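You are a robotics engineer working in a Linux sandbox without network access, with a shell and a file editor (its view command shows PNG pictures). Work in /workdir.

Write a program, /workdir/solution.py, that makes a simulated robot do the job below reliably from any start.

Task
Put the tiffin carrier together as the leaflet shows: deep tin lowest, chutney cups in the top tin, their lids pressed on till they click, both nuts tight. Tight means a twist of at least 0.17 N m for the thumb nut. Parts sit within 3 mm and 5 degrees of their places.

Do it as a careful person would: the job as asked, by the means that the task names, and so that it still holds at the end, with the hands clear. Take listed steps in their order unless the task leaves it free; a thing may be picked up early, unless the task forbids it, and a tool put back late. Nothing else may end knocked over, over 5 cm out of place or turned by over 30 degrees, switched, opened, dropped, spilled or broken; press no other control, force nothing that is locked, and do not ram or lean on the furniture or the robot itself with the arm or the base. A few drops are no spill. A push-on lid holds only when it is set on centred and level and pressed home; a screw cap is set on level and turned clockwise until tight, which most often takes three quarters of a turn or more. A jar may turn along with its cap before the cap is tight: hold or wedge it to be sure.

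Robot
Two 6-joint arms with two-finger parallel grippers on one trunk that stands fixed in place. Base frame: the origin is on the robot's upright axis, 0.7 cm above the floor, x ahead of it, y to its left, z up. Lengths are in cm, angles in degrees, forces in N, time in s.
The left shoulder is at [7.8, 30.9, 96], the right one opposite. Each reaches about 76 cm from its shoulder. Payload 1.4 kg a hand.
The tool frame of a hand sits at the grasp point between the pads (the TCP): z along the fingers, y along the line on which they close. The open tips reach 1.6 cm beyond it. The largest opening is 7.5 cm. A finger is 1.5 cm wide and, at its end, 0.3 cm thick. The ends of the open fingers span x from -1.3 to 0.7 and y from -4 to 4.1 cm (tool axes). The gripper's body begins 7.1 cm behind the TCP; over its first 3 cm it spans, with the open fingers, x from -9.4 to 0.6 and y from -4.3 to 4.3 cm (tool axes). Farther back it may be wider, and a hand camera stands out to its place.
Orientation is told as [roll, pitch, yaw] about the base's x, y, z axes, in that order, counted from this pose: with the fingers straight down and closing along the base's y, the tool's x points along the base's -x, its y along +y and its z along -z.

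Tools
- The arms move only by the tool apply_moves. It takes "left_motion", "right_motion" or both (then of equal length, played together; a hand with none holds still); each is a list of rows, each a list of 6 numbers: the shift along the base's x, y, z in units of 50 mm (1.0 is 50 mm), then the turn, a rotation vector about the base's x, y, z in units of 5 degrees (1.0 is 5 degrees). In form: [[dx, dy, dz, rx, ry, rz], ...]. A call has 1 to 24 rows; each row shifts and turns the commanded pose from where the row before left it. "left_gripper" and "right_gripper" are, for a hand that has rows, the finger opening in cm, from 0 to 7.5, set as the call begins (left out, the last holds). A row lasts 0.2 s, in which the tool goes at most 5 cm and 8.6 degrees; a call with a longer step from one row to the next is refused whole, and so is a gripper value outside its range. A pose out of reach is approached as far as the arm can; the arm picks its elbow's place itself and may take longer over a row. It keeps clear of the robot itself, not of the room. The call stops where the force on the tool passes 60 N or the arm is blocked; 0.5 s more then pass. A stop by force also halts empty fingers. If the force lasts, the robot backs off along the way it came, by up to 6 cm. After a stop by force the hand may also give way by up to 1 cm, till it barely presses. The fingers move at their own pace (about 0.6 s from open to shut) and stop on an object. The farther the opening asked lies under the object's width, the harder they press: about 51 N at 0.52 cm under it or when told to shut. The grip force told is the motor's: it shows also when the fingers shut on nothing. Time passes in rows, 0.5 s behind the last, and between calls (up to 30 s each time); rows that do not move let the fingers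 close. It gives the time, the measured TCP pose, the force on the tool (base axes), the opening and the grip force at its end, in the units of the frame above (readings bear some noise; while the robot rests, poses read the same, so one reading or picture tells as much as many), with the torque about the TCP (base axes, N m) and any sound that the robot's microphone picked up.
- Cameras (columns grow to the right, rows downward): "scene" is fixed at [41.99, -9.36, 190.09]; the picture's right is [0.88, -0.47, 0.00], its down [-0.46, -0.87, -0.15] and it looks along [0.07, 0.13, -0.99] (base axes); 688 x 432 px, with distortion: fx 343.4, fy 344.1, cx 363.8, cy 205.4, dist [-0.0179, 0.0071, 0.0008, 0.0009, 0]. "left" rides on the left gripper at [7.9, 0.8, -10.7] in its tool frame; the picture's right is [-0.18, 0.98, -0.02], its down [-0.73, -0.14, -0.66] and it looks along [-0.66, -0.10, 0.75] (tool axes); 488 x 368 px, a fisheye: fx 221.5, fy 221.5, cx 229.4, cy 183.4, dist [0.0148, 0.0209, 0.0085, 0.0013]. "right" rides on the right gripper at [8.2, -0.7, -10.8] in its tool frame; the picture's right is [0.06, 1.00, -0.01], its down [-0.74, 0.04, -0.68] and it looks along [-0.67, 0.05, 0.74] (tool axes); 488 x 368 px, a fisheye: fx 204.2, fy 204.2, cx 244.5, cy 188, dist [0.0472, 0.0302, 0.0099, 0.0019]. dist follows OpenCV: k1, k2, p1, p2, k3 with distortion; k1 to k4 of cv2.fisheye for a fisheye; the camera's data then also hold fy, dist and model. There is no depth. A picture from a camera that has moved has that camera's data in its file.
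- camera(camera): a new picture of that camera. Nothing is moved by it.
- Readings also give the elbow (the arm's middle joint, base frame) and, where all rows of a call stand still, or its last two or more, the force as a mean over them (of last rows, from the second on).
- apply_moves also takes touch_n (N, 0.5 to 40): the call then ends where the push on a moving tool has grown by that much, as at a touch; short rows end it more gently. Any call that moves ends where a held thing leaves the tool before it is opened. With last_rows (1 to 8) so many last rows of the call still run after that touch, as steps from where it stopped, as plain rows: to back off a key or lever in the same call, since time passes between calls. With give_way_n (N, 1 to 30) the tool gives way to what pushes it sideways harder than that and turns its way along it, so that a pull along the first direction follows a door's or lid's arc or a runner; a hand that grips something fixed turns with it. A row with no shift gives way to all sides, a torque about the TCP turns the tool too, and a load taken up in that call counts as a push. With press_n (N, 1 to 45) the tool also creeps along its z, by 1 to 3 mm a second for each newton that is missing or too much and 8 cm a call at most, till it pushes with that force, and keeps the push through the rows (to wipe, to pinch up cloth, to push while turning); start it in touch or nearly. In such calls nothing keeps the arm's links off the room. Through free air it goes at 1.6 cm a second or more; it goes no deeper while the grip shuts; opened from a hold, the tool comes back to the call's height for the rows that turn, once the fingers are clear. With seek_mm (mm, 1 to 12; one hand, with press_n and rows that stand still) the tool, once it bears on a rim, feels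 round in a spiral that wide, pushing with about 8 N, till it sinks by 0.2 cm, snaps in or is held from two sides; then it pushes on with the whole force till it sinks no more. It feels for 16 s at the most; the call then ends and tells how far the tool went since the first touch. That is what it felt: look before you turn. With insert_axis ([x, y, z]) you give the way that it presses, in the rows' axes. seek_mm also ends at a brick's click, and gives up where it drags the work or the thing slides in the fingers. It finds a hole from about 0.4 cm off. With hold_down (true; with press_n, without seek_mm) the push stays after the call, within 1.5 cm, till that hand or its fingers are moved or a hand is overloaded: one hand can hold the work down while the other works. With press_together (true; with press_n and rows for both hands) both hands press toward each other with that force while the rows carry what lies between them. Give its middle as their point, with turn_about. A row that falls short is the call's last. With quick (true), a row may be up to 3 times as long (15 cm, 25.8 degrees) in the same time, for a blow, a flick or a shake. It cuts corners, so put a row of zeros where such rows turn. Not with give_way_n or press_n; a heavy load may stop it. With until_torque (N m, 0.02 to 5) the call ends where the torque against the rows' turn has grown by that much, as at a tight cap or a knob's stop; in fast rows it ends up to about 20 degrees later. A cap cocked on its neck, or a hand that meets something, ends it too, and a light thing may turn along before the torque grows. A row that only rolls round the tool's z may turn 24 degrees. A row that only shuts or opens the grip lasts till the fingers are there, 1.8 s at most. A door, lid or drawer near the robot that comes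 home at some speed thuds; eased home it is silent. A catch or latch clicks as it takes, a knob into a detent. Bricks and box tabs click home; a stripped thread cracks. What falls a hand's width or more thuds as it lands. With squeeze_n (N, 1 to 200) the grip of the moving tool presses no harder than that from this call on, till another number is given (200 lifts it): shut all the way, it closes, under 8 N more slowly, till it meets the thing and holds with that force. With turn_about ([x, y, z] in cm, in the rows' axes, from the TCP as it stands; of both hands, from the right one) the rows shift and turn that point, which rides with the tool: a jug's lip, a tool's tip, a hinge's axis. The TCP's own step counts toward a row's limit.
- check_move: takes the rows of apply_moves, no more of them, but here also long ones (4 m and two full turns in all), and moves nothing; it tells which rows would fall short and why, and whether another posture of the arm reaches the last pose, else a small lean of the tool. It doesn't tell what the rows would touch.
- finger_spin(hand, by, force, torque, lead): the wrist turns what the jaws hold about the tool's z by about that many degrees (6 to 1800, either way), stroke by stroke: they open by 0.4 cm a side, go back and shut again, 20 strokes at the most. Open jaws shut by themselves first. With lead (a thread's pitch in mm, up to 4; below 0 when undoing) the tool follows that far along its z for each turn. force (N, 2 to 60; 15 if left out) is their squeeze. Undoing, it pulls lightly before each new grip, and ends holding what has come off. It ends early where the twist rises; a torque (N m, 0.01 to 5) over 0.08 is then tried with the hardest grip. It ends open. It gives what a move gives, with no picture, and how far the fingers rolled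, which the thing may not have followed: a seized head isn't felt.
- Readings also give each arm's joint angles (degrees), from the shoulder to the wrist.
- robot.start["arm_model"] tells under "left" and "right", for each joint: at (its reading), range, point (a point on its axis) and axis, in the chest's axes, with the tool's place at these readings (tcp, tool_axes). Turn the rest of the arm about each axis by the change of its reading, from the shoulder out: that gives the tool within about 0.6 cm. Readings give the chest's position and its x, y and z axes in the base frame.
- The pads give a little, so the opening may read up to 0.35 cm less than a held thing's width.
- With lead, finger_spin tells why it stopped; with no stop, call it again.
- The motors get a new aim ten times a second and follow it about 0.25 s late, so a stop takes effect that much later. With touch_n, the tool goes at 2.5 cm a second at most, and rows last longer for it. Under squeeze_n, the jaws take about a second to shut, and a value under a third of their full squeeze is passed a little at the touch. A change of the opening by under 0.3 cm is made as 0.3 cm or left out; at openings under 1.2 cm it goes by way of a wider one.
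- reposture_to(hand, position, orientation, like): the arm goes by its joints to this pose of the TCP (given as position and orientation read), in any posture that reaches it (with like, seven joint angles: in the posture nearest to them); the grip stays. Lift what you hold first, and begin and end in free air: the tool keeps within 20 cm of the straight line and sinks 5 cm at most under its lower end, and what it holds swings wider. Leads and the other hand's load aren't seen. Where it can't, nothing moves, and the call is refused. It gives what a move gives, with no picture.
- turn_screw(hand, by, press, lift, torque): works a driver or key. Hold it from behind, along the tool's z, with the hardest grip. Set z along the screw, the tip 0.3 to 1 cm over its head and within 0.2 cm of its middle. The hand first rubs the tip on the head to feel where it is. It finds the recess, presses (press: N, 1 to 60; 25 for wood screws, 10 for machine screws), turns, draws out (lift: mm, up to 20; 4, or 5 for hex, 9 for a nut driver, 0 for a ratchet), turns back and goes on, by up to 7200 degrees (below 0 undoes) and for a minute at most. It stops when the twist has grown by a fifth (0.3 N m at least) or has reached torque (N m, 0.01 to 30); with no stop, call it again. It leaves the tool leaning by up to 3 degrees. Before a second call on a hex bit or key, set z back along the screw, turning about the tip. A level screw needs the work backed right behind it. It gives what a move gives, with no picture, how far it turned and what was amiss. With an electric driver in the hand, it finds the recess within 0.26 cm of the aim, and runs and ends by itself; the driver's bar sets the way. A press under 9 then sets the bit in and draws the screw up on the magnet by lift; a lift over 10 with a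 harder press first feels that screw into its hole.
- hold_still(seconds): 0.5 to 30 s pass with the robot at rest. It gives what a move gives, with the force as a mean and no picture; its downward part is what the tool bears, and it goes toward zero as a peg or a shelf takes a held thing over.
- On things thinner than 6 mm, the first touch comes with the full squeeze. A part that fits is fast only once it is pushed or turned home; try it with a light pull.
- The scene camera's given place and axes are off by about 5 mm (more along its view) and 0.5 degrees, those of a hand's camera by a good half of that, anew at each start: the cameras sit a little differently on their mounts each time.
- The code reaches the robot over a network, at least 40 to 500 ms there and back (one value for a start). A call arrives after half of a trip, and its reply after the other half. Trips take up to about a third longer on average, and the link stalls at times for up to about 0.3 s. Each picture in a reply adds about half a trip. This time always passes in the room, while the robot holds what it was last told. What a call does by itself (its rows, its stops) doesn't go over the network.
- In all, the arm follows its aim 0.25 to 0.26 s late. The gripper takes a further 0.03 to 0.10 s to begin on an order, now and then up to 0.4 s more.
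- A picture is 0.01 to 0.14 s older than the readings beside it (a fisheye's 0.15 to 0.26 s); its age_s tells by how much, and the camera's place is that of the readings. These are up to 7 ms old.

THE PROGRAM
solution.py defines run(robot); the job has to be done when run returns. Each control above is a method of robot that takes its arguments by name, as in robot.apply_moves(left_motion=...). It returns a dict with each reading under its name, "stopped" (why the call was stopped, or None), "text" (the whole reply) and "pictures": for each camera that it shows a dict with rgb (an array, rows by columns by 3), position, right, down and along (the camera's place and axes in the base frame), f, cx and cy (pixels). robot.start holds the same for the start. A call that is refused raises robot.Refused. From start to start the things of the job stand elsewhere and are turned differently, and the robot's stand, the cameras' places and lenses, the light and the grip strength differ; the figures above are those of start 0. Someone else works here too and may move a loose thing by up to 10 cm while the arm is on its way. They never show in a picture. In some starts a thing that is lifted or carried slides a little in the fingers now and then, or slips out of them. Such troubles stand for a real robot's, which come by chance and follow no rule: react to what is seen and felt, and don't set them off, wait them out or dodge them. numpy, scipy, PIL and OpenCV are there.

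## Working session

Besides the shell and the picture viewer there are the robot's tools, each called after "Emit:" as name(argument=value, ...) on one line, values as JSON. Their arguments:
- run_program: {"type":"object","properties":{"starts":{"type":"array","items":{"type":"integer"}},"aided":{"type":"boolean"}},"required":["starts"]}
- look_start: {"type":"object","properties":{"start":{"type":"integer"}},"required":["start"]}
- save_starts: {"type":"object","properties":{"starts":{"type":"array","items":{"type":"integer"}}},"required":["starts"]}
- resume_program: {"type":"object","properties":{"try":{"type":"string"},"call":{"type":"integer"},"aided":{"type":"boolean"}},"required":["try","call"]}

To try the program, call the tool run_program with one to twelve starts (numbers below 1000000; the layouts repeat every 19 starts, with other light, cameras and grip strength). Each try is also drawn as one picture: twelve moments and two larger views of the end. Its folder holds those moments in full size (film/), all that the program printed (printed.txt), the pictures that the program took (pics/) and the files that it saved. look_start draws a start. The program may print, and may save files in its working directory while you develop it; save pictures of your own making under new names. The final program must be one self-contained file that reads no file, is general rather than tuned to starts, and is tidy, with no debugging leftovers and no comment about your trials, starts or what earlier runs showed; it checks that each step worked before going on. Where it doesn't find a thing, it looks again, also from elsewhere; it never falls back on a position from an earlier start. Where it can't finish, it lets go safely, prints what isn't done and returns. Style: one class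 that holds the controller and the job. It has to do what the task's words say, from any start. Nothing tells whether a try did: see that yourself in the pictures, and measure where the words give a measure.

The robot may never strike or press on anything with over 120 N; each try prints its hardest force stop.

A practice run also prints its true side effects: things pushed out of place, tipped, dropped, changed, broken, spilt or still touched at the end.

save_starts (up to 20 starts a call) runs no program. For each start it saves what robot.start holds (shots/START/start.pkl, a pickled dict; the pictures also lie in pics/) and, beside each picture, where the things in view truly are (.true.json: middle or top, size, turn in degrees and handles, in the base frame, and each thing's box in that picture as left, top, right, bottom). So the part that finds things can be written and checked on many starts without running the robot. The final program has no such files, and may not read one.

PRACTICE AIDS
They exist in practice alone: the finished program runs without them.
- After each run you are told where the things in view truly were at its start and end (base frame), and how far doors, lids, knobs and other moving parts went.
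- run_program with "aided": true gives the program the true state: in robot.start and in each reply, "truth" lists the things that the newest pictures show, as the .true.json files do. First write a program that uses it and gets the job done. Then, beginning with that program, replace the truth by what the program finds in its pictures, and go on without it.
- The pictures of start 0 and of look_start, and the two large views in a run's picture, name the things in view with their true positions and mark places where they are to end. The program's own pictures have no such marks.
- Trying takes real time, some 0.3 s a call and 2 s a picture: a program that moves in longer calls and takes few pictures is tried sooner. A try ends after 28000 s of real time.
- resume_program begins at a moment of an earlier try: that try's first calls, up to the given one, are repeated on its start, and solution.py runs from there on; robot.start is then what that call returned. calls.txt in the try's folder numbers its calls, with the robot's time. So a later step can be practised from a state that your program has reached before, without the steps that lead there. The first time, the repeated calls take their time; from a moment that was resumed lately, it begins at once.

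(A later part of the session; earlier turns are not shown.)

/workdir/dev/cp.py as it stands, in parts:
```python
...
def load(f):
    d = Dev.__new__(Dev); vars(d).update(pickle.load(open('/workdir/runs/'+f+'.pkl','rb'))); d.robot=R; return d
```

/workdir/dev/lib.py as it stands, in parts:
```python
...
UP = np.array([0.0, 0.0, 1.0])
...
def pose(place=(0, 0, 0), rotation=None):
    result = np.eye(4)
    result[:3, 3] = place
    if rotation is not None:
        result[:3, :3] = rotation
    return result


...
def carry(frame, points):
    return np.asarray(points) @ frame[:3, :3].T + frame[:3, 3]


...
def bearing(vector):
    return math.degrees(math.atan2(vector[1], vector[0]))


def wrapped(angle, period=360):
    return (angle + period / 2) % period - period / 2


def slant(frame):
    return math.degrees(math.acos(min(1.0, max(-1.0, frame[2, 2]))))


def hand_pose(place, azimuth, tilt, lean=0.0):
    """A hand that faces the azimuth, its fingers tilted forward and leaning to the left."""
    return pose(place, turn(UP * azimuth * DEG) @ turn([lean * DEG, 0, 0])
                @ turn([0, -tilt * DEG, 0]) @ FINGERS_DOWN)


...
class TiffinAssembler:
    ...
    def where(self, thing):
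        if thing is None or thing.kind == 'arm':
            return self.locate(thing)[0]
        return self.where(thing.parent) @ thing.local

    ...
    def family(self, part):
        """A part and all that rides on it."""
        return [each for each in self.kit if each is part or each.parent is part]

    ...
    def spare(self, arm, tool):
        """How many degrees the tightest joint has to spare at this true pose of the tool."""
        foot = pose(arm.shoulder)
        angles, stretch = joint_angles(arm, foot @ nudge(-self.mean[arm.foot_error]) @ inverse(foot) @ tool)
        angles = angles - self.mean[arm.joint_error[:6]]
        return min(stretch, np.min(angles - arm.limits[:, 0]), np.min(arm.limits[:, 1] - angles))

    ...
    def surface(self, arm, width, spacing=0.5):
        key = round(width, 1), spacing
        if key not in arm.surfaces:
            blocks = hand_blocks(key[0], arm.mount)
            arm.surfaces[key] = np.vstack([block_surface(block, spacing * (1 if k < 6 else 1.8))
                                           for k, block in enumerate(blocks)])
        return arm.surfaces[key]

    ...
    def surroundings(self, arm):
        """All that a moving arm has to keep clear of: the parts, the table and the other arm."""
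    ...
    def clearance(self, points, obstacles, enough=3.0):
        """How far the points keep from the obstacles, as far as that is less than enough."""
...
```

```bash
cd /workdir; cat dev/lg.sh; cat dev/tr.py | head -40; dev/lg.sh 030_start70 1820 2030 | cut -c1-190 | head -60
```

```text
#!/bin/bash
# lg.sh run_start from to [grep -v pattern]
awk -v a=$2 -v b=$3 '{ if (match($0,/^\[[0-9]+\]/)) n=substr($0,2,RLENGTH-2)+0; if (n>=a && n<=b) print }' /workdir/runs/$1/out.txt | grep -vE "${4:-zzzz}" | sed -E 's/ +/ /g; s/\[ /[/g; s/ \]/]/g' | cut -c1-170
import pickle,sys
L=pickle.load(open(f'/workdir/runs/{sys.argv[1]}/log.pkl','rb')); names=sys.argv[2].split(','); a=int(sys.argv[3]) if sys.argv[3:] else 0; b=int(sys.argv[4]) if sys.argv[4:] else 99999
last=None
for i,(n,kw,rep) in enumerate(L):
    if n=='camera' and a<=i<=b:
        o=' | '.join('%s %s y%d t%d'%(t['name'][-6:],t['centre'],t['yaw'],t['tilt']) for t in rep['truth'] if any(k in t['name'] for k in names) and t['centre'][2]>80)
        if o!=last: print(i,o)
        last=o
[1820] follow frame 0.50/5620 0.50/5661 moved [-0.02 -0.07 -0.] [0. 0. 0.1] 
[1825] follow frame 0.54/737 0.54/580 moved [0. 0. -0.] [0. 0. -0.] 
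[1832] follow frame 0.59/753 0.55/671 moved [-0.02 -0. -0.] [0. 0. 0.1] 
[1841] shut 0.54 26.3
[1846] follow frame 0.55/1562 0.55/1588 moved [-0.06 -0.02 -0.] [-0. 0. -0.4] 
[1846] follow nut 0.59/65 0.57/69 moved [0.01 0.01 -0.] [0. -0. 0.] 
[1846] seat error nut [0.1 -0.31] z/s 15.36
[1846] nut true [44.4, 5.4, 89.0] 136.0 0 err [-0.33 0.49 0.09] yaw 40.4 tilt 0.7
[1846] frame true [43.8, -1.4, 81.1] -94.0 0 err [-0.21 0.46 0.2] yaw 0.2 tilt 0.1
[1846] seat error nut [0.1 -0.31] z/s 15.36
[1846] nut true [44.4, 5.4, 89.0] 136.0 0 err [-0.33 0.49 0.09] yaw 40.4 tilt 0.7
[1846] frame true [43.8, -1.4, 81.1] -94.0 0 err [-0.21 0.46 0.2] yaw 0.2 tilt 0.1
[1855] follow frame 0.55/1247 0.54/1231 moved [-0.01 -0.03 0.] [-0. 0. 0.2] 
[1856] shut 2.3 50.7
[1868] stroke 4.20 36 [0.1 0.07 0.03 0.06 0.12 0.04 0.08 0.01 0.04 0.06 0.02 0.05] w 2.3
[1873] follow frame 0.61/1239 0.56/1287 moved [-0.02 -0. 0.] [-0. 0. 0.2] 
[1874] shut 2.35 51.5
[1886] stroke 4.50 36 [0.05 0.08 0.13 0.09 0.02 0.12 0.06 0.06 0.05 0.02 0.05 -0.06] w 2.35
[1891] follow frame 0.62/1236 0.55/1278 moved [-0.02 0.01 0.] [0. 0. 0.2] 
[1892] shut 2.3 51.1
[1904] stroke 4.80 36 [0.04 0.05 0.06 0.07 0.03 0.02 0.07 0.07 0.07 0.08 0.11 0.08] w 2.3
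[1909] follow frame 0.64/1245 0.58/1310 moved [0.01 0.02 0.] [-0. 0. 0.1] 
[1910] shut 2.35 50.7
[1922] stroke 5.10 36 [0.02 0.12 0.06 0.09 0.08 0.15 0. -0.08 0.09 0.11 0.05 0.04] w 2.35
[1927] follow frame 0.62/1237 0.54/1299 moved [0. 0.01 0.] [-0. 0. 0.1] 
[1928] shut 2.32 50.9
[1940] stroke 5.40 36 [0.06 0.07 0.07 0.11 0.03 0.06 0.02 0.02 0.06 0.1 0.07 0.1] w 2.32
[1945] follow frame 0.34/1188 0.58/1164 0.58/1199 moved [0.77 0.29 -0.] [-0. -0. -3.6] 
[1952] shut 2.3 50.9
[1966] stroke 5.70 34 [0.05 0.11 0.09 0.09 0.09 0.19 0.07 0.24 0.21 0.11 0.05 0.25 0.16 0.07] w 2.27
[1971] follow frame 0.57/1225 0.63/1242 0.62/1279 moved [-0.06 -0.21 0.] [-0. -0. -2.6] 
[1978] shut 2.35 50.9
[1990] stroke 5.98 36 [0.08 0.05 0.08 0.12 0.11 0.09 0.13 0.11 0.09 0.17 0.13 0.08] w 2.35
[1995] follow frame 0.21/1184 0.57/1252 0.48/1260 moved [0.88 0.1 -0.] [-0. -0. -5.8] 
[2002] shut 2.16 51.3
[2012] stroke 6.28 20 [0.1 0.12 0.22 0.25 0.18 0.17 0.17 0.26 0.6 0.52] w 2.13
[2019] follow frame 0.32/1586 0.36/1536 0.50/1613 moved [0.45 -0.4 -0.] [-0. -0. -8.6] 
[2022] square up
[2022] frame true [46.6, -2.0, 81.2] -108.0 0 err [-1.02 0.84 0.1] yaw -5.5 tilt 0.1
[2028] follow frame 0.24/1690 0.49/1690 0.50/1699 moved [0.76 -0.4 -0.] [0. 0. 5.8] 
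[2029] CHECKPOINT 16
[2029] STEP 17 tighten_nut ['right'] t=2336
Setback: no hand can hold the carrier
```

```bash
cd /workdir/dev; python tr.py 030_start70 frame,nut,handle 1900 2030; python - <<'E'
import pickle,numpy as np
np.set_printoptions(precision=1,suppress=True,linewidth=200)
L=pickle.load(open('/workdir/runs/030_start70/log.pkl','rb'))
for i in list(range(1926,2024,2)):
    n,kw,r=L[i]
    if 'left_position' in r: print(i,np.array(r['left_position']),np.array(r['left_orientation']),np.array(r['left_ft_force']),r['left_width'],'|',np.array(r['right_position']),np.array(r['right_orientation']),np.array(r['right_ft_force']),r['right_width'])
E
```

```text
1909  frame [43.8, -1.3, 81.1] y-94 t0 | handle [43.8, -1.3, 90.3] y86 t1 | mb nut [43.4, -8.1, 88.8] y59 t0 | mb nut [44.3, 5.4, 89.0] y173 t0
1927  frame [43.8, -1.3, 81.1] y-94 t0 | handle [43.8, -1.3, 90.3] y86 t1 | mb nut [43.3, -8.1, 88.8] y59 t0 | mb nut [44.3, 5.4, 88.9] y66 t0
1945  frame [44.4, -1.3, 81.1] y-98 t0 | handle [44.4, -1.2, 90.3] y81 t0 | mb nut [43.4, -8.0, 88.8] y55 t0 | mb nut [45.4, 5.4, 88.9] y-46 t0
1971  frame [44.5, -1.3, 81.1] y-101 t0 | handle [44.5, -1.2, 90.3] y79 t0 | mb nut [43.2, -8.0, 88.8] y52 t0 | mb nut [45.8, 5.3, 88.9] y-151 t0
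1995  frame [45.2, -1.4, 81.1] y-107 t0 | handle [45.2, -1.3, 90.3] y73 t0 | mb nut [43.3, -7.9, 88.8] y47 t0 | mb nut [47.1, 5.1, 88.9] y97 t0
2018  frame [45.8, -1.7, 81.1] y-114 t0 | handle [45.9, -1.6, 90.3] y65 t0 | mb nut [43.1, -7.9, 88.8] y39 t0 | mb nut [48.6, 4.5, 88.8] y37 t0
2027  frame [46.6, -2.1, 81.1] y-108 t0 | handle [46.6, -1.9, 90.3] y72 t0 | mb nut [44.5, -8.5, 88.8] y46 t0 | mb nut [48.6, 4.4, 88.8] y44 t0
1926 [43.8  4.9 90.9] [ -4.7 -31.7   2.1] [-1.   2.3 -0.7] 3.94 | [43.6 -8.8 83.9] [ 51.5 -80.2  38.3] [ 0.2 -0.5  0.8] 0.54
1928 [43.8  5.  90.9] [ -4.6 -31.7   2.1] [-1.6  0.3 -0.6] 2.32 | [43.6 -8.8 83.9] [ 51.5 -80.2  38.3] [-0.4  0.7  1.5] 0.54
1930 [43.8  5.  90.9] [ -4.5 -32.3 -15.1] [0.5 0.9 3.5] 2.32 | [43.7 -8.8 83.9] [ 51.3 -80.2  38.4] [ 1.  -1.   1.5] 0.54
1932 [43.9  5.2 91. ] [ -4.  -33.2 -33.5] [ 3.6 -0.4  1. ] 2.32 | [43.6 -8.8 83.9] [ 51.5 -80.2  38.3] [ 0.1 -1.1  0.6] 0.54
1934 [43.8  5.3 91. ] [ -3.  -34.  -51.9] [-1.8  3.3  0.4] 2.32 | [43.6 -8.8 83.9] [ 51.7 -80.2  38.1] [ 0.6 -1.7 -0.1] 0.54
1936 [43.9  5.5 91. ] [ -1.8 -34.5 -70.4] [-0.5  0.8  1.6] 2.32 | [43.6 -8.8 83.9] [ 51.7 -80.2  38.1] [0.6 0.1 0.9] 0.54
1938 [43.9  5.5 91. ] [ -0.8 -34.3 -88.7] [-2.4  1.4 -0.5] 2.32 | [43.6 -8.8 83.9] [ 51.5 -80.2  38.3] [ 0.  -1.3 -0.8] 0.54
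1940 [44.1  5.7 90.9] [   0.1  -33.8 -107.2] [-4.6  2.8  0.7] 2.32 | [43.6 -8.8 83.9] [ 51.4 -80.3  38.4] [0.1 0.4 0. ] 0.54
1942 [44.   5.7 90.8] [   0.3  -33.8 -107.1] [ 0.4 -0.2 -0.3] 3.92 | [43.7 -8.8 83.9] [ 51.2 -80.3  38.6] [ 0.2 -0.9  1.2] 0.54
1944 [42.3  4.8 90.4] [ -4.4 -28.5   0.2] [-3.8  0.6 -0.4] 3.94 | [43.7 -8.8 83.9] [ 50.9 -80.2  38.8] [0.7 1.3 1.7] 0.54
1946 [43.5  5.  90.5] [ -4.3 -29.7   1. ] [-4.3  1.6 -1.8] 3.92 | [43.7 -8.8 83.9] [ 50.8 -80.3  38.9] [-0.4 -0.7  1.1] 0.54
1948 [45.9  5.1 91. ] [ -5.7 -33.    3.9] [-4.1  2.  -2.1] 3.92 | [43.7 -8.8 83.9] [ 50.9 -80.3  38.9] [0.8 0.3 1.5] 0.54
1950 [45.3  5.1 90.8] [ -5.2 -31.7   2.9] [ 0.4  0.5 -0.9] 3.92 | [43.7 -8.8 83.9] [ 50.9 -80.3  38.9] [1. 0. 1.] 0.54
1952 [45.1  4.9 90.7] [ -5.7 -31.4   2.6] [ 0.6 -0.5  0.1] 2.3 | [43.7 -8.8 83.9] [ 50.9 -80.3  38.9] [ 0.7 -0.7  1.2] 0.54
1954 [45.1  5.1 90.8] [ -5.3 -32.8 -14.3] [ 4.1 -2.6  2.7] 2.3 | [43.7 -8.8 83.9] [ 51.  -80.2  38.8] [0.7 0.7 0.4] 0.54
1956 [45.1  5.4 90.8] [ -4.4 -33.7 -32. ] [1.7 1.2 1.7] 2.27 | [43.6 -8.8 83.9] [ 51.4 -80.2  38.4] [-0.7 -2.2  1.1] 0.54
1958 [45.1  5.8 90.9] [ -2.8 -34.6 -50.9] [-3.3  3.9  0.4] 2.27 | [43.6 -8.8 83.9] [ 52.  -80.2  37.9] [-1.   0.5  0.8] 0.54
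1960 [45.   6.  90.9] [ -2.  -34.2 -63.3] [-5.7  4.1 -1. ] 2.27 | [43.6 -8.8 83.9] [ 52.1 -80.2  37.8] [ 0.2 -0.9  0.4] 0.54
1962 [45.   6.  90.9] [ -1.6 -34.  -69.7] [-1.2  1.4  0.6] 2.27 | [43.6 -8.8 83.9] [ 52.  -80.2  37.9] [-0.2 -0.1 -0.5] 0.54
1964 [45.   6.2 90.9] [ -0.2 -33.6 -87.7] [-3.7  2.9  0. ] 2.27 | [43.5 -8.7 83.9] [ 51.7 -80.4  38.4] [-0.7 -1.9 -0.4] 0.54
1966 [45.1  6.3 90.9] [   0.8  -33.2 -100.2] [-0.5  2.3  1.4] 2.27 | [43.5 -8.7 83.9] [ 51.1 -80.6  39. ] [-0.1 -0.1 -0.4] 0.54
1968 [45.1  6.4 90.9] [   1.2  -33.2 -100.1] [ 1.5 -1.   0.6] 3.89 | [43.5 -8.7 83.9] [ 51.6 -80.3  38.3] [ 0.6 -0.7  0.5] 0.54
1970 [45.   5.1 90.9] [ -4.9 -31.8   2. ] [-0.1  1.1  0.1] 3.89 | [43.6 -8.7 83.9] [ 51.7 -80.3  38.3] [ 0.5 -0.6  1.5] 0.54
1972 [45.1  5.  90.8] [ -4.8 -31.2   2.4] [ 1.5 -2.5  1.1] 3.89 | [43.6 -8.8 83.9] [ 51.7 -80.3  38.3] [ 0.1 -0.6  0.9] 0.54
1974 [45.1  5.  90.7] [ -4.6 -31.    2.3] [-0.7  0.8  2.5] 3.86 | [43.5 -8.7 83.9] [ 51.7 -80.3  38.2] [ 0.8 -0.4  0.6] 0.54
1976 [45.2  5.1 90.7] [ -4.7 -31.2   2.3] [-3.3  2.   1.3] 3.86 | [43.6 -8.7 83.9] [ 51.7 -80.3  38.3] [-0.4 -0.5  1.4] 0.54
1978 [45.1  4.8 90.7] [ -5.2 -30.9   2.4] [-1.3  1.9  0.4] 2.35 | [43.6 -8.7 83.9] [ 51.7 -80.3  38.3] [-0.2 -0.1  1.6] 0.54
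1980 [45.1  5.  90.8] [ -4.8 -32.1 -14.4] [ 6.6 -3.2  2.7] 2.35 | [43.5 -8.8 83.9] [ 51.9 -80.2  38.1] [-1.3  0.5  0.7] 0.54
1982 [45.1  5.2 90.8] [ -4.3 -33.1 -32.6] [-2.3  1.3  2.3] 2.35 | [43.5 -8.7 83.9] [ 52.  -80.2  38. ] [-0.4 -0.5  0.2] 0.54
1984 [45.1  5.3 90.9] [ -3.2 -34.1 -51.3] [-0.3  2.1 -0.6] 2.35 | [43.5 -8.8 83.9] [ 52.3 -80.2  37.7] [ 0.3 -1.7  0. ] 0.54
1986 [45.1  5.5 90.9] [ -2.  -34.5 -69.5] [-0.9  2.  -0.2] 2.35 | [43.5 -8.8 83.9] [ 52.6 -80.2  37.4] [-0.5 -1.2 -0.6] 0.54
1988 [45.1  5.7 90.9] [ -0.5 -34.2 -88.6] [-5.8  2.  -1.2] 2.35 | [43.5 -8.8 83.9] [ 51.3 -80.5  38.8] [-1.2  0.5  0.3] 0.54
1990 [45.1  5.7 90.9] [   0.9  -33.6 -106.4] [2.5 1.  1.6] 2.35 | [43.5 -8.7 83.9] [ 51.1 -80.6  39.1] [-1.7 -0.7  0.1] 0.54
1992 [45.1  5.8 90.9] [   1.   -33.7 -106. ] [ 1.6 -1.2  1.8] 3.94 | [43.6 -8.7 83.9] [ 51.6 -80.4  38.4] [ 0.7 -1.5  0. ] 0.54
1994 [43.7  4.7 90.4] [ -4.  -28.6  -0.3] [-3.6  0.6  0.9] 3.94 | [43.6 -8.8 83.9] [ 51.1 -80.3  38.8] [0.5 1.1 1.6] 0.54
1996 [46.2  4.9 90.8] [ -4.7 -31.3   2.4] [-3.7  2.1  0.1] 3.94 | [43.6 -8.8 83.9] [ 50.8 -80.4  39.1] [0.9 2.1 0.1] 0.54
1998 [47.1  4.7 90.9] [ -5.4 -32.5   3.1] [-0.5 -0.6 -0.6] 3.94 | [43.6 -8.8 83.9] [ 50.8 -80.4  39.1] [0.9 0.7 1.5] 0.54
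2000 [47.1  4.7 90.8] [ -5.5 -32.1   3. ] [ 0.6  0.2 -0.3] 3.94 | [43.6 -8.8 83.9] [ 50.8 -80.4  39. ] [1.4 0.1 0.3] 0.54
2002 [46.9  4.5 90.7] [ -5.4 -31.3   2.6] [ 0.6 -0.7  0.4] 2.16 | [43.6 -8.7 83.9] [ 50.4 -80.4  39.4] [ 0.7 -0.2  0.6] 0.54
2004 [46.8  4.6 90.7] [ -5.2 -33.1 -13.9] [1.5 0.  1.9] 2.13 | [43.6 -8.7 83.9] [ 50.9 -80.3  39. ] [-0.2 -0.5  0.8] 0.54
2006 [46.9  4.9 90.8] [ -4.6 -33.9 -26. ] [ 3.5 -1.1  2.3] 2.13 | [43.6 -8.7 83.9] [ 51.5 -80.3  38.4] [-1.  -0.8  0.3] 0.54
2008 [46.9  5.  90.8] [ -4.2 -34.2 -31.8] [ 2.1 -0.5 -0.5] 2.13 | [43.5 -8.7 83.9] [ 51.6 -80.3  38.3] [-0.5 -1.1  1.3] 0.54
2010 [46.8  5.5 90.9] [ -2.1 -34.7 -50.4] [-0.1  1.2 -1.8] 2.13 | [43.5 -8.7 83.9] [ 52.3 -80.3  37.8] [-0.8 -1.1  0.3] 0.54
2012 [46.9  5.6 90.8] [ -0.7 -34.8 -56.1] [ 1.6  1.1 -0.9] 2.13 | [43.5 -8.7 83.9] [ 52.5 -80.4  37.7] [-1.8 -2.1  1.5] 0.54
2014 [47.1  5.7 90.9] [ -0.4 -34.8 -56.2] [ 5.1 -0.6  1.1] 2.13 | [43.4 -8.7 83.9] [ 51.8 -80.7  38.8] [ 0.3 -1.6  0.2] 0.54
2016 [46.9  5.6 93.3] [ -0.5 -34.5 -56.6] [ 0.2  0.2 -1.4] 3.13 | [43.4 -8.7 83.9] [ 52.  -80.6  38.6] [ 0.5 -1.2  0.9] 0.54
2020 [46.9  5.6 93.3] [ -0.5 -34.5 -56.6] [-0.1  0.  -1.2] 3.13 | [43.6 -8.9 83.9] [ 61.3 -80.2  31. ] [-5.5 -0.4  2.3] 0.54
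2022 [46.9  5.6 93.3] [ -0.5 -34.5 -56.6] [ 0.9  0.8 -0.6] 3.13 | [45.  -9.5 83.9] [ 56.3 -80.1  34.9] [-5.6 -0.7  1.5] 0.51
```

```bash
cd /workdir/dev; cat mont.py; ls ../runs/030_start70/ov_18[3-5]* ../runs/030_start70/ov_20[0-2]*
```

```text
import sys
from PIL import Image
def mont(files, out, cols=2, scale=1.5, crop=None):
    ims=[Image.open(f).convert('RGB') for f in files]
    if crop: ims=[i.crop(crop) for i in ims]
    ims=[i.resize((int(i.width*scale),int(i.height*scale)),Image.BICUBIC) for i in ims]
    w=max(i.width for i in ims);h=max(i.height for i in ims)
    W=Image.new('RGB',(w*cols,h*((len(ims)+cols-1)//cols)))
    for k,i in enumerate(ims): W.paste(i,(w*(k%cols),h*(k//cols)))
    W.save(out)
if __name__=='__main__':
    out,cols,scale=sys.argv[1],int(sys.argv[2]),float(sys.argv[3])
    a=sys.argv[4:];crop=None
    if ',' in a[0]: crop=tuple(map(int,a[0].split(',')));a=a[1:]
    mont(a,out,cols,scale,crop)
../runs/030_start70/ov_1832.jpg
../runs/030_start70/ov_1845.jpg
../runs/030_start70/ov_1846.jpg
../runs/030_start70/ov_1855.jpg
../runs/030_start70/ov_2018.jpg
../runs/030_start70/ov_2019.jpg
../runs/030_start70/ov_2027.jpg
../runs/030_start70/ov_2028.jpg
```

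```bash
cd /workdir/dev; cat > cl.py <<'E'
import pickle,numpy as np,sys
np.set_printoptions(precision=1,suppress=True,linewidth=200)
L=pickle.load(open(f'/workdir/runs/{sys.argv[1]}/log.pkl','rb')); h=sys.argv[2]
for i in range(int(sys.argv[3]),int(sys.argv[4])+1):
    n,kw,r=L[i]
    if h+'_position' not in r: print(i,n,kw); continue
    m=[(k[0],len(v),(np.sum(v,0)*5).round(1).tolist()) for k,v in kw.items() if 'motion' in k]
    print(i,n[:5],*m,*[f'{k[:6]}={v:.1f}' for k,v in kw.items() if 'grip' in k],np.array(r[h+'_position']),np.array(r[h+'_orientation']),'F',np.array(r[h+'_ft_force']),r[h+'_width'], np.array(r[h+'_joint angles']).round(0) if sys.argv[5:] else '')
E
python cl.py 030_start70 left 1922 1928 j;  python cl.py 030_start70 left 1940 1952 j; python cl.py 030_start70 left 1990 1996 j
```

```text
1922 apply ('l', 3, [0.1, 0.0, -0.0, 0.0, -0.4, -8.8]) [44.   5.6 91. ] [   0.1  -33.9 -107.2] F [ 0.9  0.7 -0.5] 2.35 [ 26.  38.   0.  71.  65.  57. -80.]
1923 apply ('l', 1, [-0.0, 0.1, 0.3, -0.1, -0.4, 0.7]) [44.   5.6 91. ] [   0.2  -33.9 -106.7] F [ 3.1 -0.4  2.1] 2.35 [ 26.  37.   0.  72.  64.  57. -79.]
1924 apply ('l', 1, [0.0, 0.0, 0.0, 0.0, 0.0, 0.0]) left_g=3.9 [44.   5.6 91. ] [   0.2  -34.  -106.7] F [ 2.1 -0.9  0.4] 3.94 [ 26.  37.   0.  72.  64.  57. -79.]
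1925 apply ('l', 19, [-0.1, -0.7, -0.1, -0.2, 5.9, 106.8]) [43.8  4.9 90.8] [ -4.7 -31.7   2.2] F [-4.   4.5 -1.5] 3.94 [ 36.  24.   0.  95.  33. 105.  33.]
1926 apply ('l', 1, [0.0, 0.0, 0.0, 0.0, 0.0, 0.0]) [43.8  4.9 90.9] [ -4.7 -31.7   2.1] F [-1.   2.3 -0.7] 3.94 [ 36.  24.   0.  95.  33. 105.  33.]
1927 camera {'camera': 'left'}
1928 apply ('l', 1, [0.0, 0.0, 0.0, 0.0, 0.0, 0.0]) left_g=0.0 [43.8  5.  90.9] [ -4.6 -31.7   2.1] F [-1.6  0.3 -0.6] 2.32 [ 36.  24.   0.  95.  33. 105.  33.]
1940 apply ('l', 3, [0.1, 0.0, -0.0, 0.0, -0.4, -8.8]) [44.1  5.7 90.9] [   0.1  -33.8 -107.2] F [-4.6  2.8  0.7] 2.32 [ 26.  38.   0.  71.  65.  57. -80.]
1941 apply ('l', 1, [0.1, 0.2, 0.2, -0.1, -0.5, 0.7]) [44.1  5.7 91. ] [   0.3  -33.8 -107. ] F [1.6 0.3 0.2] 2.32 [ 26.  37.   0.  72.  65.  57. -80.]
1942 apply ('l', 1, [0.0, 0.0, 0.0, 0.0, 0.0, 0.0]) left_g=3.9 [44.   5.7 90.8] [   0.3  -33.8 -107.1] F [ 0.4 -0.2 -0.3] 3.92 [ 26.  37.   0.  72.  64.  57. -80.]
1943 apply ('l', 19, [-0.2, -0.8, -0.1, -0.3, 5.9, 106.8]) [42.4  4.8 90.4] [ -4.4 -28.5   0.2] F [-7.   4.2 -1.2] 3.94 [ 36.  24.   0.  95.  36. 103.  33.]
1944 apply ('l', 1, [0.0, 0.0, 0.0, 0.0, 0.0, 0.0]) [42.3  4.8 90.4] [ -4.4 -28.5   0.2] F [-3.8  0.6 -0.4] 3.94 [ 36.  24.   0.  95.  35. 103.  33.]
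1945 camera {'camera': 'left'}
1946 apply ('l', 2, [1.6, 0.2, 0.2, -0.3, -1.7, 1.1]) [43.5  5.  90.5] [ -4.3 -29.7   1. ] F [-4.3  1.6 -1.8] 3.92 [ 36.  25.   0.  94.  35. 104.  32.]
1947 apply ('l', 1, [0.9, 0.1, 0.1, -0.4, -1.0, 0.6]) [45.9  5.1 91.1] [ -5.5 -33.4   3.7] F [-0.7  0.9  1.8] 3.92 [ 35.  26.   0.  92.  32. 105.  32.]
1948 apply ('l', 1, [-0.5, 0.0, -0.2, 0.1, 1.3, -0.6]) [45.9  5.1 91. ] [ -5.7 -33.    3.9] F [-4.1  2.  -2.1] 3.92 [ 34.  26.   0.  92.  32. 105.  33.]
1949 apply ('l', 1, [-0.5, -0.0, -0.1, 0.2, 1.0, -0.7]) [45.5  5.2 90.8] [ -5.3 -32.    3.2] F [-0.1 -0.3  1.4] 3.92 [ 34.  26.   0.  92.  33. 104.  32.]
1950 apply ('l', 1, [-0.2, -0.0, -0.0, 0.1, 0.4, -0.4]) [45.3  5.1 90.8] [ -5.2 -31.7   2.9] F [ 0.4  0.5 -0.9] 3.92 [ 35.  26.   0.  92.  33. 104.  32.]
1951 apply ('l', 1, [-0.1, 0.0, -0.0, 0.0, 0.2, -0.2]) [45.2  5.2 90.6] [ -5.1 -31.3   2.8] F [-5.8  3.  -1.2] 3.92 [ 34.  26.   0.  92.  34. 104.  32.]
1952 apply ('l', 1, [0.0, 0.0, 0.0, 0.0, 0.0, 0.0]) left_g=0.0 [45.1  4.9 90.7] [ -5.7 -31.4   2.6] F [ 0.6 -0.5  0.1] 2.3 [ 35.  26.   0.  92.  33. 104.  32.]
1990 apply ('l', 3, [-0.0, 0.0, -0.0, 0.0, -0.4, -8.8]) [45.1  5.7 90.9] [   0.9  -33.6 -106.4] F [2.5 1.  1.6] 2.35 [ 25.  39.   0.  69.  65.  57. -79.]
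1991 apply ('l', 1, [0.5, 0.3, 0.3, -0.1, -1.1, 1.9]) [45.1  5.8 90.9] [   1.   -33.7 -106. ] F [ 3.9 -1.1  2.7] 2.35 [ 25.  38.   0.  70.  64.  57. -79.]
1992 apply ('l', 1, [0.0, 0.0, 0.0, 0.0, 0.0, 0.0]) left_g=3.9 [45.1  5.8 90.9] [   1.   -33.7 -106. ] F [ 1.6 -1.2  1.8] 3.94 [ 25.  38.   0.  70.  64.  57. -79.]
1993 apply ('l', 19, [0.2, -0.9, -0.1, -0.4, 6.5, 105.5]) [43.7  4.7 90.3] [ -4.  -28.6  -0.3] F [-5.2  1.6 -0.5] 3.94 [ 36.  26.   0.  92.  36. 103.  31.]
1994 apply ('l', 1, [0.0, 0.0, 0.0, 0.0, 0.0, 0.0]) [43.7  4.7 90.4] [ -4.  -28.6  -0.3] F [-3.6  0.6  0.9] 3.94 [ 36.  26.   0.  92.  36. 103.  31.]
1995 camera {'camera': 'left'}
1996 apply ('l', 2, [1.8, 0.0, 0.2, -0.5, -1.7, 1.3]) [46.2  4.9 90.8] [ -4.7 -31.3   2.4] F [-3.7  2.1  0.1] 3.94 [ 34.  28.   0.  88.  35. 104.  32.]
```

```bash
cd /workdir/dev; cat cp.py; cat > t53.py <<'E'
from cp import *
import sys
d=load(sys.argv[1],sys.argv[2]); arm=getattr(d,sys.argv[3]); self=d
frame, obstacles = self.where(self.frame), self.surroundings(arm)[:-2]
print(frame[:3,3], bearing(frame[:3,0]), d.scale)
for p in d.family(d.frame)[1:]: print(p.kind, p.local[:3,3]/d.scale, round(wrapped(bearing(p.local[:3,0]),180),1), round(slant(p.local),1))
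rows=[]
for z, aside, tilt in itertools.product((3.0, 7.4, 11.5), range(-80, 81, 10), (45, 55, 65, 75, 85)):
    rod = carry(frame, self.rod(arm, z))
    tool = hand_pose(rod, bearing(rod - arm.foot) + aside, tilt) @ pose([0, 0, -0.8])
    sp=min(self.spare(arm, tool), self.spare(arm, tool @ pose(-4 * UP)))
    points = carry(tool, self.surface(arm, 1.5))
    rs=[self.clearance(points,[o],1) for o in obstacles]
    if sp>0 and min(rs)>0.03: print(z,aside,tilt,'spare %.0f room %.2f'%(sp,min(rs)), (self.parts+[Record(kind='table')])[np.argmin(rs)].kind)
E
OMP_NUM_THREADS=1 python t53.py 030_start65 15 right
```

```text
from lib import *
class R: log=[0]; truth=None
def load(f):
    d = Dev.__new__(Dev); vars(d).update(pickle.load(open('/workdir/runs/'+f+'.pkl','rb'))); d.robot=R; return dTraceback (most recent call last):
  File "/workdir/dev/t53.py", line 3, in <module>
    d=load(sys.argv[1],sys.argv[2]); arm=getattr(d,sys.argv[3]); self=d
TypeError: load() takes 1 positional argument but 2 were given
```

```bash
cd /workdir/dev; sed -i "s/d=load(sys.argv\[1\],sys.argv\[2\])/d=load(sys.argv[1]+'\/cp_'+sys.argv[2])/" t53.py; OMP_NUM_THREADS=1 python t53.py 030_start65 15 right;  OMP_NUM_THREADS=1 python t53.py 030_start67 15 right | tail -12
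```

```text
[44.13 -0.2  72.76] 90.85293698332971 0.9893053886923638
top tin [-0.22  0.06  9.85] 0.8 0.4
tiffin lid [-0.01 -0.02 14.01] 0.5 0.3
deep tin [-0.08 -0.03  1.02] 0.1 0.5
shallow tin [-0.01  0.03  6.18] -0.1 0.1
handle [ 0.08 -0.16 14.82] -0.4 0.2
cup lid [ 0.1   3.12 12.77] -23.5 1.5
cup lid [ 2.93 -1.63 12.72] -14.8 0.4
cup lid [-2.66 -1.69 12.84] 51.8 1.2
cup [ 0.06  2.83 10.42] 88.9 0.2
cup [ 2.8  -1.67 10.27] 17.1 0.1
cup [-2.82 -1.76 10.31] 59.6 0.1
nut [ 6.98  0.1  15.37] 45.8 1.3
nut [-6.99 -0.1  15.04] 74.1 1.0
11.5 50 85 spare 12 room 0.07 top tin
11.5 60 75 spare 14 room 0.07 top tin
11.5 60 85 spare 4 room 0.21 top tin
shallow tin [-0.01  0.12  6.08] 0.2 0.5
handle [-0.02  0.09 14.92] 0.4 0.3
cup lid [ 0.08  3.19 12.79] 67.7 1.7
cup lid [-2.82 -1.65 12.78] -53.1 1.1
cup lid [ 2.79 -1.61 12.78] -67.6 0.7
cup [ 0.06  3.19 10.28] 89.7 0.6
cup [-2.81 -1.62 10.27] 74.6 0.1
cup [ 2.79 -1.57 10.3 ] 29.9 0.5
nut [ 6.92  0.04 15.2 ] -89.8 1.3
nut [-6.98  0.01 15.18] -30.6 1.0
7.4 50 65 spare 29 room 0.03 shallow tin
11.5 60 85 spare 4 room 0.11 top tin
```

```bash
cd /workdir/dev; grep -E 'STEP|Setback' ../runs/030_start73/out.txt | tail -12; python tr.py 030_start73 frame,nut,handle 1120 1520 | cut -c1-200; grep -E 'STEP|Setback' ../runs/030_start75/out.txt | tail -12; python tr.py 030_start75 frame,nut,handle 1280 1900 | cut -c1-200 | head -50
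```

```text
[845] STEP 11 close_cup [0] t=1026
[980] STEP 12 thread ['tiffin lid'] t=1186
[1056] STEP 13 thread ['handle'] t=1272
[1132] STEP 14 start_nut ['left', 4.0] t=1360
[1339] STEP 15 start_nut ['right', inf] t=1709
Setback: the nut does not sit right
Setback: the nut is not to be seen on the carrier
Setback: the fingers missed the nut
Setback: the fingers do not get down around the nut
Setback: the fingers do not get down around the nut
Setback: the fingers do not get down around the nut
[1832] STEP 16 empty_hands [] t=2349
1123  frame [43.6, 12.7, 81.1] y-75 t0 | handle [43.7, 12.7, 90.5] y105 t1
1130  frame [43.6, 12.7, 81.1] y-75 t0 | handle [43.7, 12.7, 90.5] y105 t0
1166  frame [43.6, 12.7, 81.1] y-75 t0 | handle [43.7, 12.7, 90.5] y105 t0 | mb nut [41.6, 19.2, 91.7] y-17 t1
1175  frame [43.6, 12.7, 81.1] y-75 t0 | handle [43.7, 12.7, 90.5] y105 t0 | mb nut [41.8, 19.5, 91.0] y-18 t1
1194  frame [43.6, 12.8, 81.1] y-75 t0 | handle [43.7, 12.8, 90.5] y106 t0 | mb nut [41.8, 19.5, 89.6] y-17 t0
1230  frame [43.6, 12.8, 81.1] y-75 t0 | handle [43.6, 12.8, 90.5] y106 t0 | mb nut [41.8, 19.5, 89.6] y-17 t0
1239  frame [43.6, 12.8, 81.1] y-75 t0 | handle [43.7, 12.8, 90.5] y105 t0 | mb nut [41.8, 19.5, 89.6] y-17 t0
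1247  frame [43.6, 12.8, 81.1] y-75 t0 | handle [43.7, 12.8, 90.5] y105 t0 | mb nut [41.8, 19.5, 89.6] y-148 t0
1255  frame [43.6, 12.8, 81.1] y-75 t0 | handle [43.6, 12.7, 90.5] y105 t0 | mb nut [41.8, 19.5, 89.5] y81 t0
1263  frame [43.6, 12.8, 81.1] y-75 t0 | handle [43.7, 12.7, 90.5] y105 t0 | mb nut [41.8, 19.4, 89.5] y-51 t0
1272  frame [43.6, 12.8, 81.1] y-75 t0 | handle [43.7, 12.7, 90.5] y105 t0 | mb nut [41.8, 19.4, 89.4] y178 t0
1281  frame [43.6, 12.8, 81.1] y-75 t0 | handle [43.7, 12.6, 90.5] y105 t0 | mb nut [41.8, 19.4, 89.4] y48 t0
1289  frame [43.6, 12.8, 81.1] y-75 t0 | handle [43.7, 12.7, 90.5] y105 t0 | mb nut [41.8, 19.4, 89.4] y-85 t0
1297  frame [43.6, 12.8, 81.1] y-75 t0 | handle [43.7, 12.7, 90.5] y106 t0 | mb nut [41.8, 19.4, 89.3] y145 t0
1305  frame [43.6, 12.8, 81.1] y-75 t0 | handle [45.1, 13.3, 90.5] y117 t0 | mb nut [41.8, 19.4, 89.3] y14 t0
1313  frame [43.6, 12.8, 81.1] y-75 t0 | handle [45.1, 13.2, 90.5] y117 t0 | mb nut [41.8, 19.4, 89.3] y-118 t0
1322  frame [43.6, 12.8, 81.1] y-75 t0 | handle [45.2, 13.3, 90.5] y118 t0 | mb nut [41.8, 19.4, 89.2] y111 t0
1331  frame [43.7, 12.7, 81.1] y-74 t0 | handle [45.2, 13.3, 90.5] y118 t0 | mb nut [41.8, 19.4, 89.2] y-21 t0
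1373  frame [43.7, 12.7, 81.1] y-74 t0 | handle [45.2, 13.3, 90.5] y118 t0 | mb nut [41.8, 19.4, 89.2] y-21 t0 | mb nut [45.6, 5.5, 91.1] y-112 t2
1397  frame [43.7, 12.7, 81.1] y-75 t0 | handle [45.0, 13.1, 90.5] y117 t0 | mb nut [41.9, 19.4, 89.2] y-21 t0 | mb nut [45.5, 6.0, 89.6] y-123 t0
1401  frame [43.6, 12.4, 81.1] y-76 t0 | handle [45.0, 12.8, 90.5] y116 t0 | mb nut [41.9, 19.1, 89.2] y-22 t0 | mb nut [45.5, 5.9, 90.9] y-123 t0
1420  frame [43.6, 12.3, 81.1] y-76 t0 | handle [44.8, 12.7, 90.5] y116 t0 | mb nut [41.9, 19.0, 89.2] y-22 t0 | mb nut [45.4, 5.6, 89.7] y-123 t6
1426  frame [43.6, 12.3, 81.1] y-76 t0 | handle [44.8, 12.7, 90.5] y116 t0 | mb nut [41.9, 19.0, 89.2] y-22 t0 | mb nut [45.0, 5.3, 91.1] y-122 t6
1451  frame [43.6, 12.3, 81.1] y-76 t0 | handle [44.8, 12.7, 90.5] y116 t0 | mb nut [41.9, 19.0, 89.2] y-22 t0 | mb nut [45.4, 4.7, 89.4] y-120 t5
1456  frame [43.6, 12.3, 81.1] y-76 t0 | handle [44.8, 12.7, 90.5] y116 t0 | mb nut [41.9, 19.0, 89.2] y-22 t0 | mb nut [45.4, 4.7, 91.6] y-120 t5
1461  frame [43.6, 12.3, 81.1] y-76 t0 | handle [44.8, 12.7, 90.5] y116 t0 | mb nut [41.9, 19.0, 89.2] y-22 t0 | mb nut [45.2, 4.8, 91.2] y-121 t6
1487  frame [43.6, 12.3, 81.1] y-76 t0 | handle [44.8, 12.7, 90.5] y116 t0 | mb nut [41.9, 19.0, 89.2] y-22 t0 | mb nut [44.7, 5.1, 89.3] y-124 t5
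1496  frame [43.6, 12.3, 81.1] y-76 t0 | handle [44.8, 12.7, 90.5] y116 t0 | mb nut [41.9, 19.0, 89.2] y-22 t0 | mb nut [45.0, 5.1, 91.1] y-121 t4
1513  frame [43.7, 12.3, 81.1] y-76 t0 | handle [44.8, 12.7, 90.5] y116 t0 | mb nut [41.9, 19.0, 89.2] y-22 t0 | mb nut [45.0, 4.8, 89.3] y-122 t4
1520  frame [43.7, 12.3, 81.1] y-75 t0 | handle [44.8, 12.7, 90.5] y116 t0 | mb nut [41.9, 19.0, 89.2] y-22 t0
[1011] STEP 11 close_cup [0] t=1187
[1143] STEP 12 thread ['tiffin lid'] t=1328
[1215] STEP 13 thread ['handle'] t=1400
[1289] STEP 14 start_nut ['left', 4.0] t=1477
[1491] STEP 15 start_nut ['right', inf] t=1800
[2098] STEP 16 tighten_nut ['left'] t=2651
Setback: no hand can hold the carrier
[2355] STEP 17 tighten_nut ['right'] t=2986
Setback: the nut is not to be seen on the carrier
Setback: there is no room to turn a nut
Setback: there is no room to turn a nut
[2621] STEP 18 empty_hands [] t=3356
1280  frame [43.5, 5.8, 81.6] y-84 t0 | handle [43.6, 5.9, 91.1] y96 t1
1287  frame [43.5, 5.8, 81.6] y-84 t0 | handle [43.6, 5.9, 91.1] y96 t0
1325  frame [43.5, 5.8, 81.6] y-84 t0 | handle [43.6, 5.9, 91.1] y96 t0 | mb nut [42.9, 12.9, 92.0] y-76 t2
1331  frame [43.5, 5.8, 81.6] y-84 t0 | handle [43.6, 5.9, 91.1] y96 t0 | mb nut [42.8, 12.7, 91.6] y-76 t1
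1349  frame [43.6, 6.0, 81.6] y-84 t0 | handle [43.5, 5.9, 91.1] y96 t0 | mb nut [42.9, 12.9, 90.2] y-75 t0
1386  frame [43.6, 6.0, 81.6] y-85 t0 | handle [43.5, 5.9, 91.1] y96 t0 | mb nut [42.9, 12.9, 90.2] y-76 t0
1406  frame [43.6, 6.0, 81.6] y-85 t0 | handle [43.5, 5.9, 91.1] y96 t0 | mb nut [42.9, 13.0, 90.1] y151 t0
1414  frame [43.6, 6.0, 81.6] y-85 t0 | handle [43.5, 5.9, 91.1] y96 t0 | mb nut [42.9, 13.0, 90.1] y20 t0
1421  frame [43.6, 6.0, 81.6] y-85 t0 | handle [43.5, 5.9, 91.1] y96 t0 | mb nut [42.9, 13.0, 90.1] y-110 t0
1429  frame [43.6, 6.0, 81.6] y-85 t0 | handle [43.5, 5.9, 91.1] y96 t0 | mb nut [42.9, 13.0, 90.0] y117 t0
1436  frame [43.6, 6.0, 81.6] y-85 t0 | handle [43.5, 5.9, 91.1] y96 t0 | mb nut [42.9, 13.0, 90.0] y-11 t0
1443  frame [43.6, 6.0, 81.6] y-85 t0 | handle [43.6, 5.9, 91.1] y95 t0 | mb nut [42.9, 13.0, 90.0] y-140 t0
1450  frame [43.6, 6.0, 81.6] y-85 t0 | handle [43.6, 5.9, 91.1] y95 t0 | mb nut [42.9, 13.0, 89.9] y87 t0
1457  frame [43.6, 6.0, 81.6] y-85 t0 | handle [43.7, 5.9, 91.1] y95 t0 | mb nut [42.9, 13.0, 89.9] y-41 t0
1464  frame [43.6, 6.1, 81.6] y-86 t0 | handle [47.0, 7.1, 91.1] y122 t0 | mb nut [43.1, 13.1, 89.9] y-172 t0
1473  frame [43.6, 6.1, 81.6] y-86 t0 | handle [47.3, 7.3, 91.1] y126 t0 | mb nut [43.1, 13.1, 89.8] y54 t0
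1481  frame [43.6, 6.1, 81.6] y-86 t0 | handle [47.3, 7.3, 91.1] y126 t0 | mb nut [43.1, 13.1, 89.8] y-72 t0
1489  frame [43.7, 6.1, 81.6] y-85 t0 | handle [47.4, 7.3, 91.1] y127 t0 | mb nut [43.1, 13.1, 89.8] y-71 t0
1526  frame [43.7, 6.1, 81.6] y-85 t0 | handle [47.4, 7.3, 91.1] y127 t0 | mb nut [43.1, 13.1, 89.8] y-71 t0 | mb nut [44.5, -1.1, 92.6] y64 t0
1532  frame [43.7, 6.1, 81.6] y-85 t0 | handle [47.4, 7.3, 91.1] y127 t0 | mb nut [43.1, 13.1, 89.8] y-71 t0 | mb nut [44.2, -0.9, 91.8] y65 t1
1553  frame [43.7, 6.0, 81.6] y-85 t0 | handle [47.4, 7.3, 91.1] y127 t0 | mb nut [43.1, 13.0, 89.8] y-71 t0 | mb nut [44.3, -1.0, 90.2] y64 t0
1615  frame [43.8, 6.0, 81.6] y-85 t0 | handle [47.4, 7.3, 91.1] y127 t0 | mb nut [43.1, 13.0, 89.8] y-71 t0 | mb nut [44.4, -1.0, 90.1] y-50 t0
1623  frame [43.8, 6.0, 81.6] y-85 t0 | handle [47.4, 7.3, 91.1] y127 t0 | mb nut [43.1, 13.0, 89.8] y-71 t0 | mb nut [44.4, -1.0, 90.1] y-168 t0
1631  frame [43.8, 6.0, 81.6] y-85 t0 | handle [47.4, 7.3, 91.1] y127 t0 | mb nut [43.1, 13.0, 89.8] y-71 t0 | mb nut [44.4, -1.0, 90.1] y73 t0
1639  frame [43.8, 6.0, 81.6] y-85 t0 | handle [47.4, 7.3, 91.1] y127 t0 | mb nut [43.1, 13.0, 89.8] y-71 t0 | mb nut [44.4, -1.0, 90.0] y-46 t0
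1647  frame [43.7, 6.0, 81.6] y-85 t0 | handle [47.4, 7.3, 91.1] y127 t0 | mb nut [43.1, 13.0, 89.8] y-71 t0 | mb nut [44.4, -1.0, 90.0] y-166 t0
1654  frame [43.8, 6.0, 81.6] y-85 t0 | handle [47.4, 7.3, 91.1] y127 t0 | mb nut [43.1, 13.0, 89.8] y-71 t0 | mb nut [44.4, -1.0, 90.0] y75 t0
1661  frame [43.7, 6.0, 81.6] y-85 t0 | handle [47.4, 7.3, 91.1] y127 t0 | mb nut [43.1, 13.0, 89.8] y-71 t0 | mb nut [44.3, -1.0, 89.9] y-45 t0
1669  frame [43.7, 6.0, 81.6] y-85 t0 | handle [47.4, 7.3, 91.1] y127 t0 | mb nut [43.1, 13.0, 89.8] y-71 t0 | mb nut [44.4, -1.0, 89.9] y-165 t0
1677  frame [43.7, 6.0, 81.6] y-85 t0 | handle [47.4, 7.3, 91.1] y127 t0 | mb nut [43.2, 13.0, 89.8] y-71 t0 | mb nut [44.3, -1.0, 89.9] y76 t0
1685  frame [43.7, 6.0, 81.6] y-85 t0 | handle [47.4, 7.3, 91.1] y126 t0 | mb nut [43.2, 13.0, 89.8] y-71 t0 | mb nut [44.3, -1.0, 89.8] y-44 t0
1693  frame [43.7, 6.0, 81.6] y-85 t0 | handle [47.4, 7.3, 91.1] y126 t0 | mb nut [43.2, 13.0, 89.8] y-71 t0 | mb nut [44.3, -1.0, 89.8] y-165 t0
1700  frame [43.7, 6.0, 81.6] y-85 t0 | handle [47.4, 7.3, 91.1] y126 t0 | mb nut [43.2, 13.0, 89.8] y-71 t0 | mb nut [44.3, -1.0, 89.8] y75 t0
1719  frame [43.7, 6.0, 81.6] y-85 t0 | handle [47.4, 7.2, 91.1] y126 t0 | mb nut [43.2, 13.0, 89.8] y-72 t0 | mb nut [44.3, -1.0, 89.7] y-33 t0
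1737  frame [43.7, 6.0, 81.6] y-86 t0 | handle [47.4, 7.2, 91.1] y126 t0 | mb nut [43.2, 13.0, 89.8] y-72 t0 | mb nut [44.2, -1.0, 89.7] y-140 t0
1756  frame [43.7, 6.0, 81.6] y-86 t0 | handle [47.4, 7.2, 91.1] y126 t0 | mb nut [43.2, 13.0, 89.8] y-72 t0 | mb nut [44.2, -1.0, 89.7] y115 t0
1777  frame [43.6, 6.0, 81.6] y-86 t0 | handle [47.3, 7.2, 91.1] y126 t0 | mb nut [43.1, 13.0, 89.8] y-72 t0 | mb nut [44.1, -1.1, 89.7] y6 t0
1796  frame [43.6, 6.0, 81.6] y-86 t0 | handle [47.3, 7.2, 91.1] y126 t0 | mb nut [43.1, 13.0, 89.8] y-72 t0 | mb nut [44.2, -1.1, 89.6] y-96 t0
1815  frame [43.6, 5.9, 81.6] y-86 t0 | handle [47.3, 7.2, 91.1] y126 t0 | mb nut [43.1, 12.9, 89.8] y-72 t0 | mb nut [44.1, -1.1, 89.6] y155 t0
1836  frame [43.6, 5.9, 81.6] y-86 t0 | handle [47.3, 7.2, 91.1] y126 t0 | mb nut [43.1, 12.9, 89.8] y-72 t0 | mb nut [44.1, -1.1, 89.6] y53 t0
1856  frame [43.6, 5.9, 81.6] y-86 t0 | handle [47.3, 7.1, 91.1] y126 t0 | mb nut [43.1, 12.9, 89.8] y-72 t0 | mb nut [44.1, -1.1, 89.5] y-56 t0
1876  frame [43.6, 5.9, 81.6] y-86 t0 | handle [47.3, 7.1, 91.1] y126 t0 | mb nut [43.1, 12.9, 89.8] y-72 t0 | mb nut [44.1, -1.1, 89.5] y-158 t0
1896  frame [43.6, 5.9, 81.6] y-86 t0 | handle [47.3, 7.1, 91.1] y126 t0 | mb nut [43.1, 12.9, 89.8] y-72 t0 | mb nut [44.1, -1.1, 89.5] y94 t0
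```

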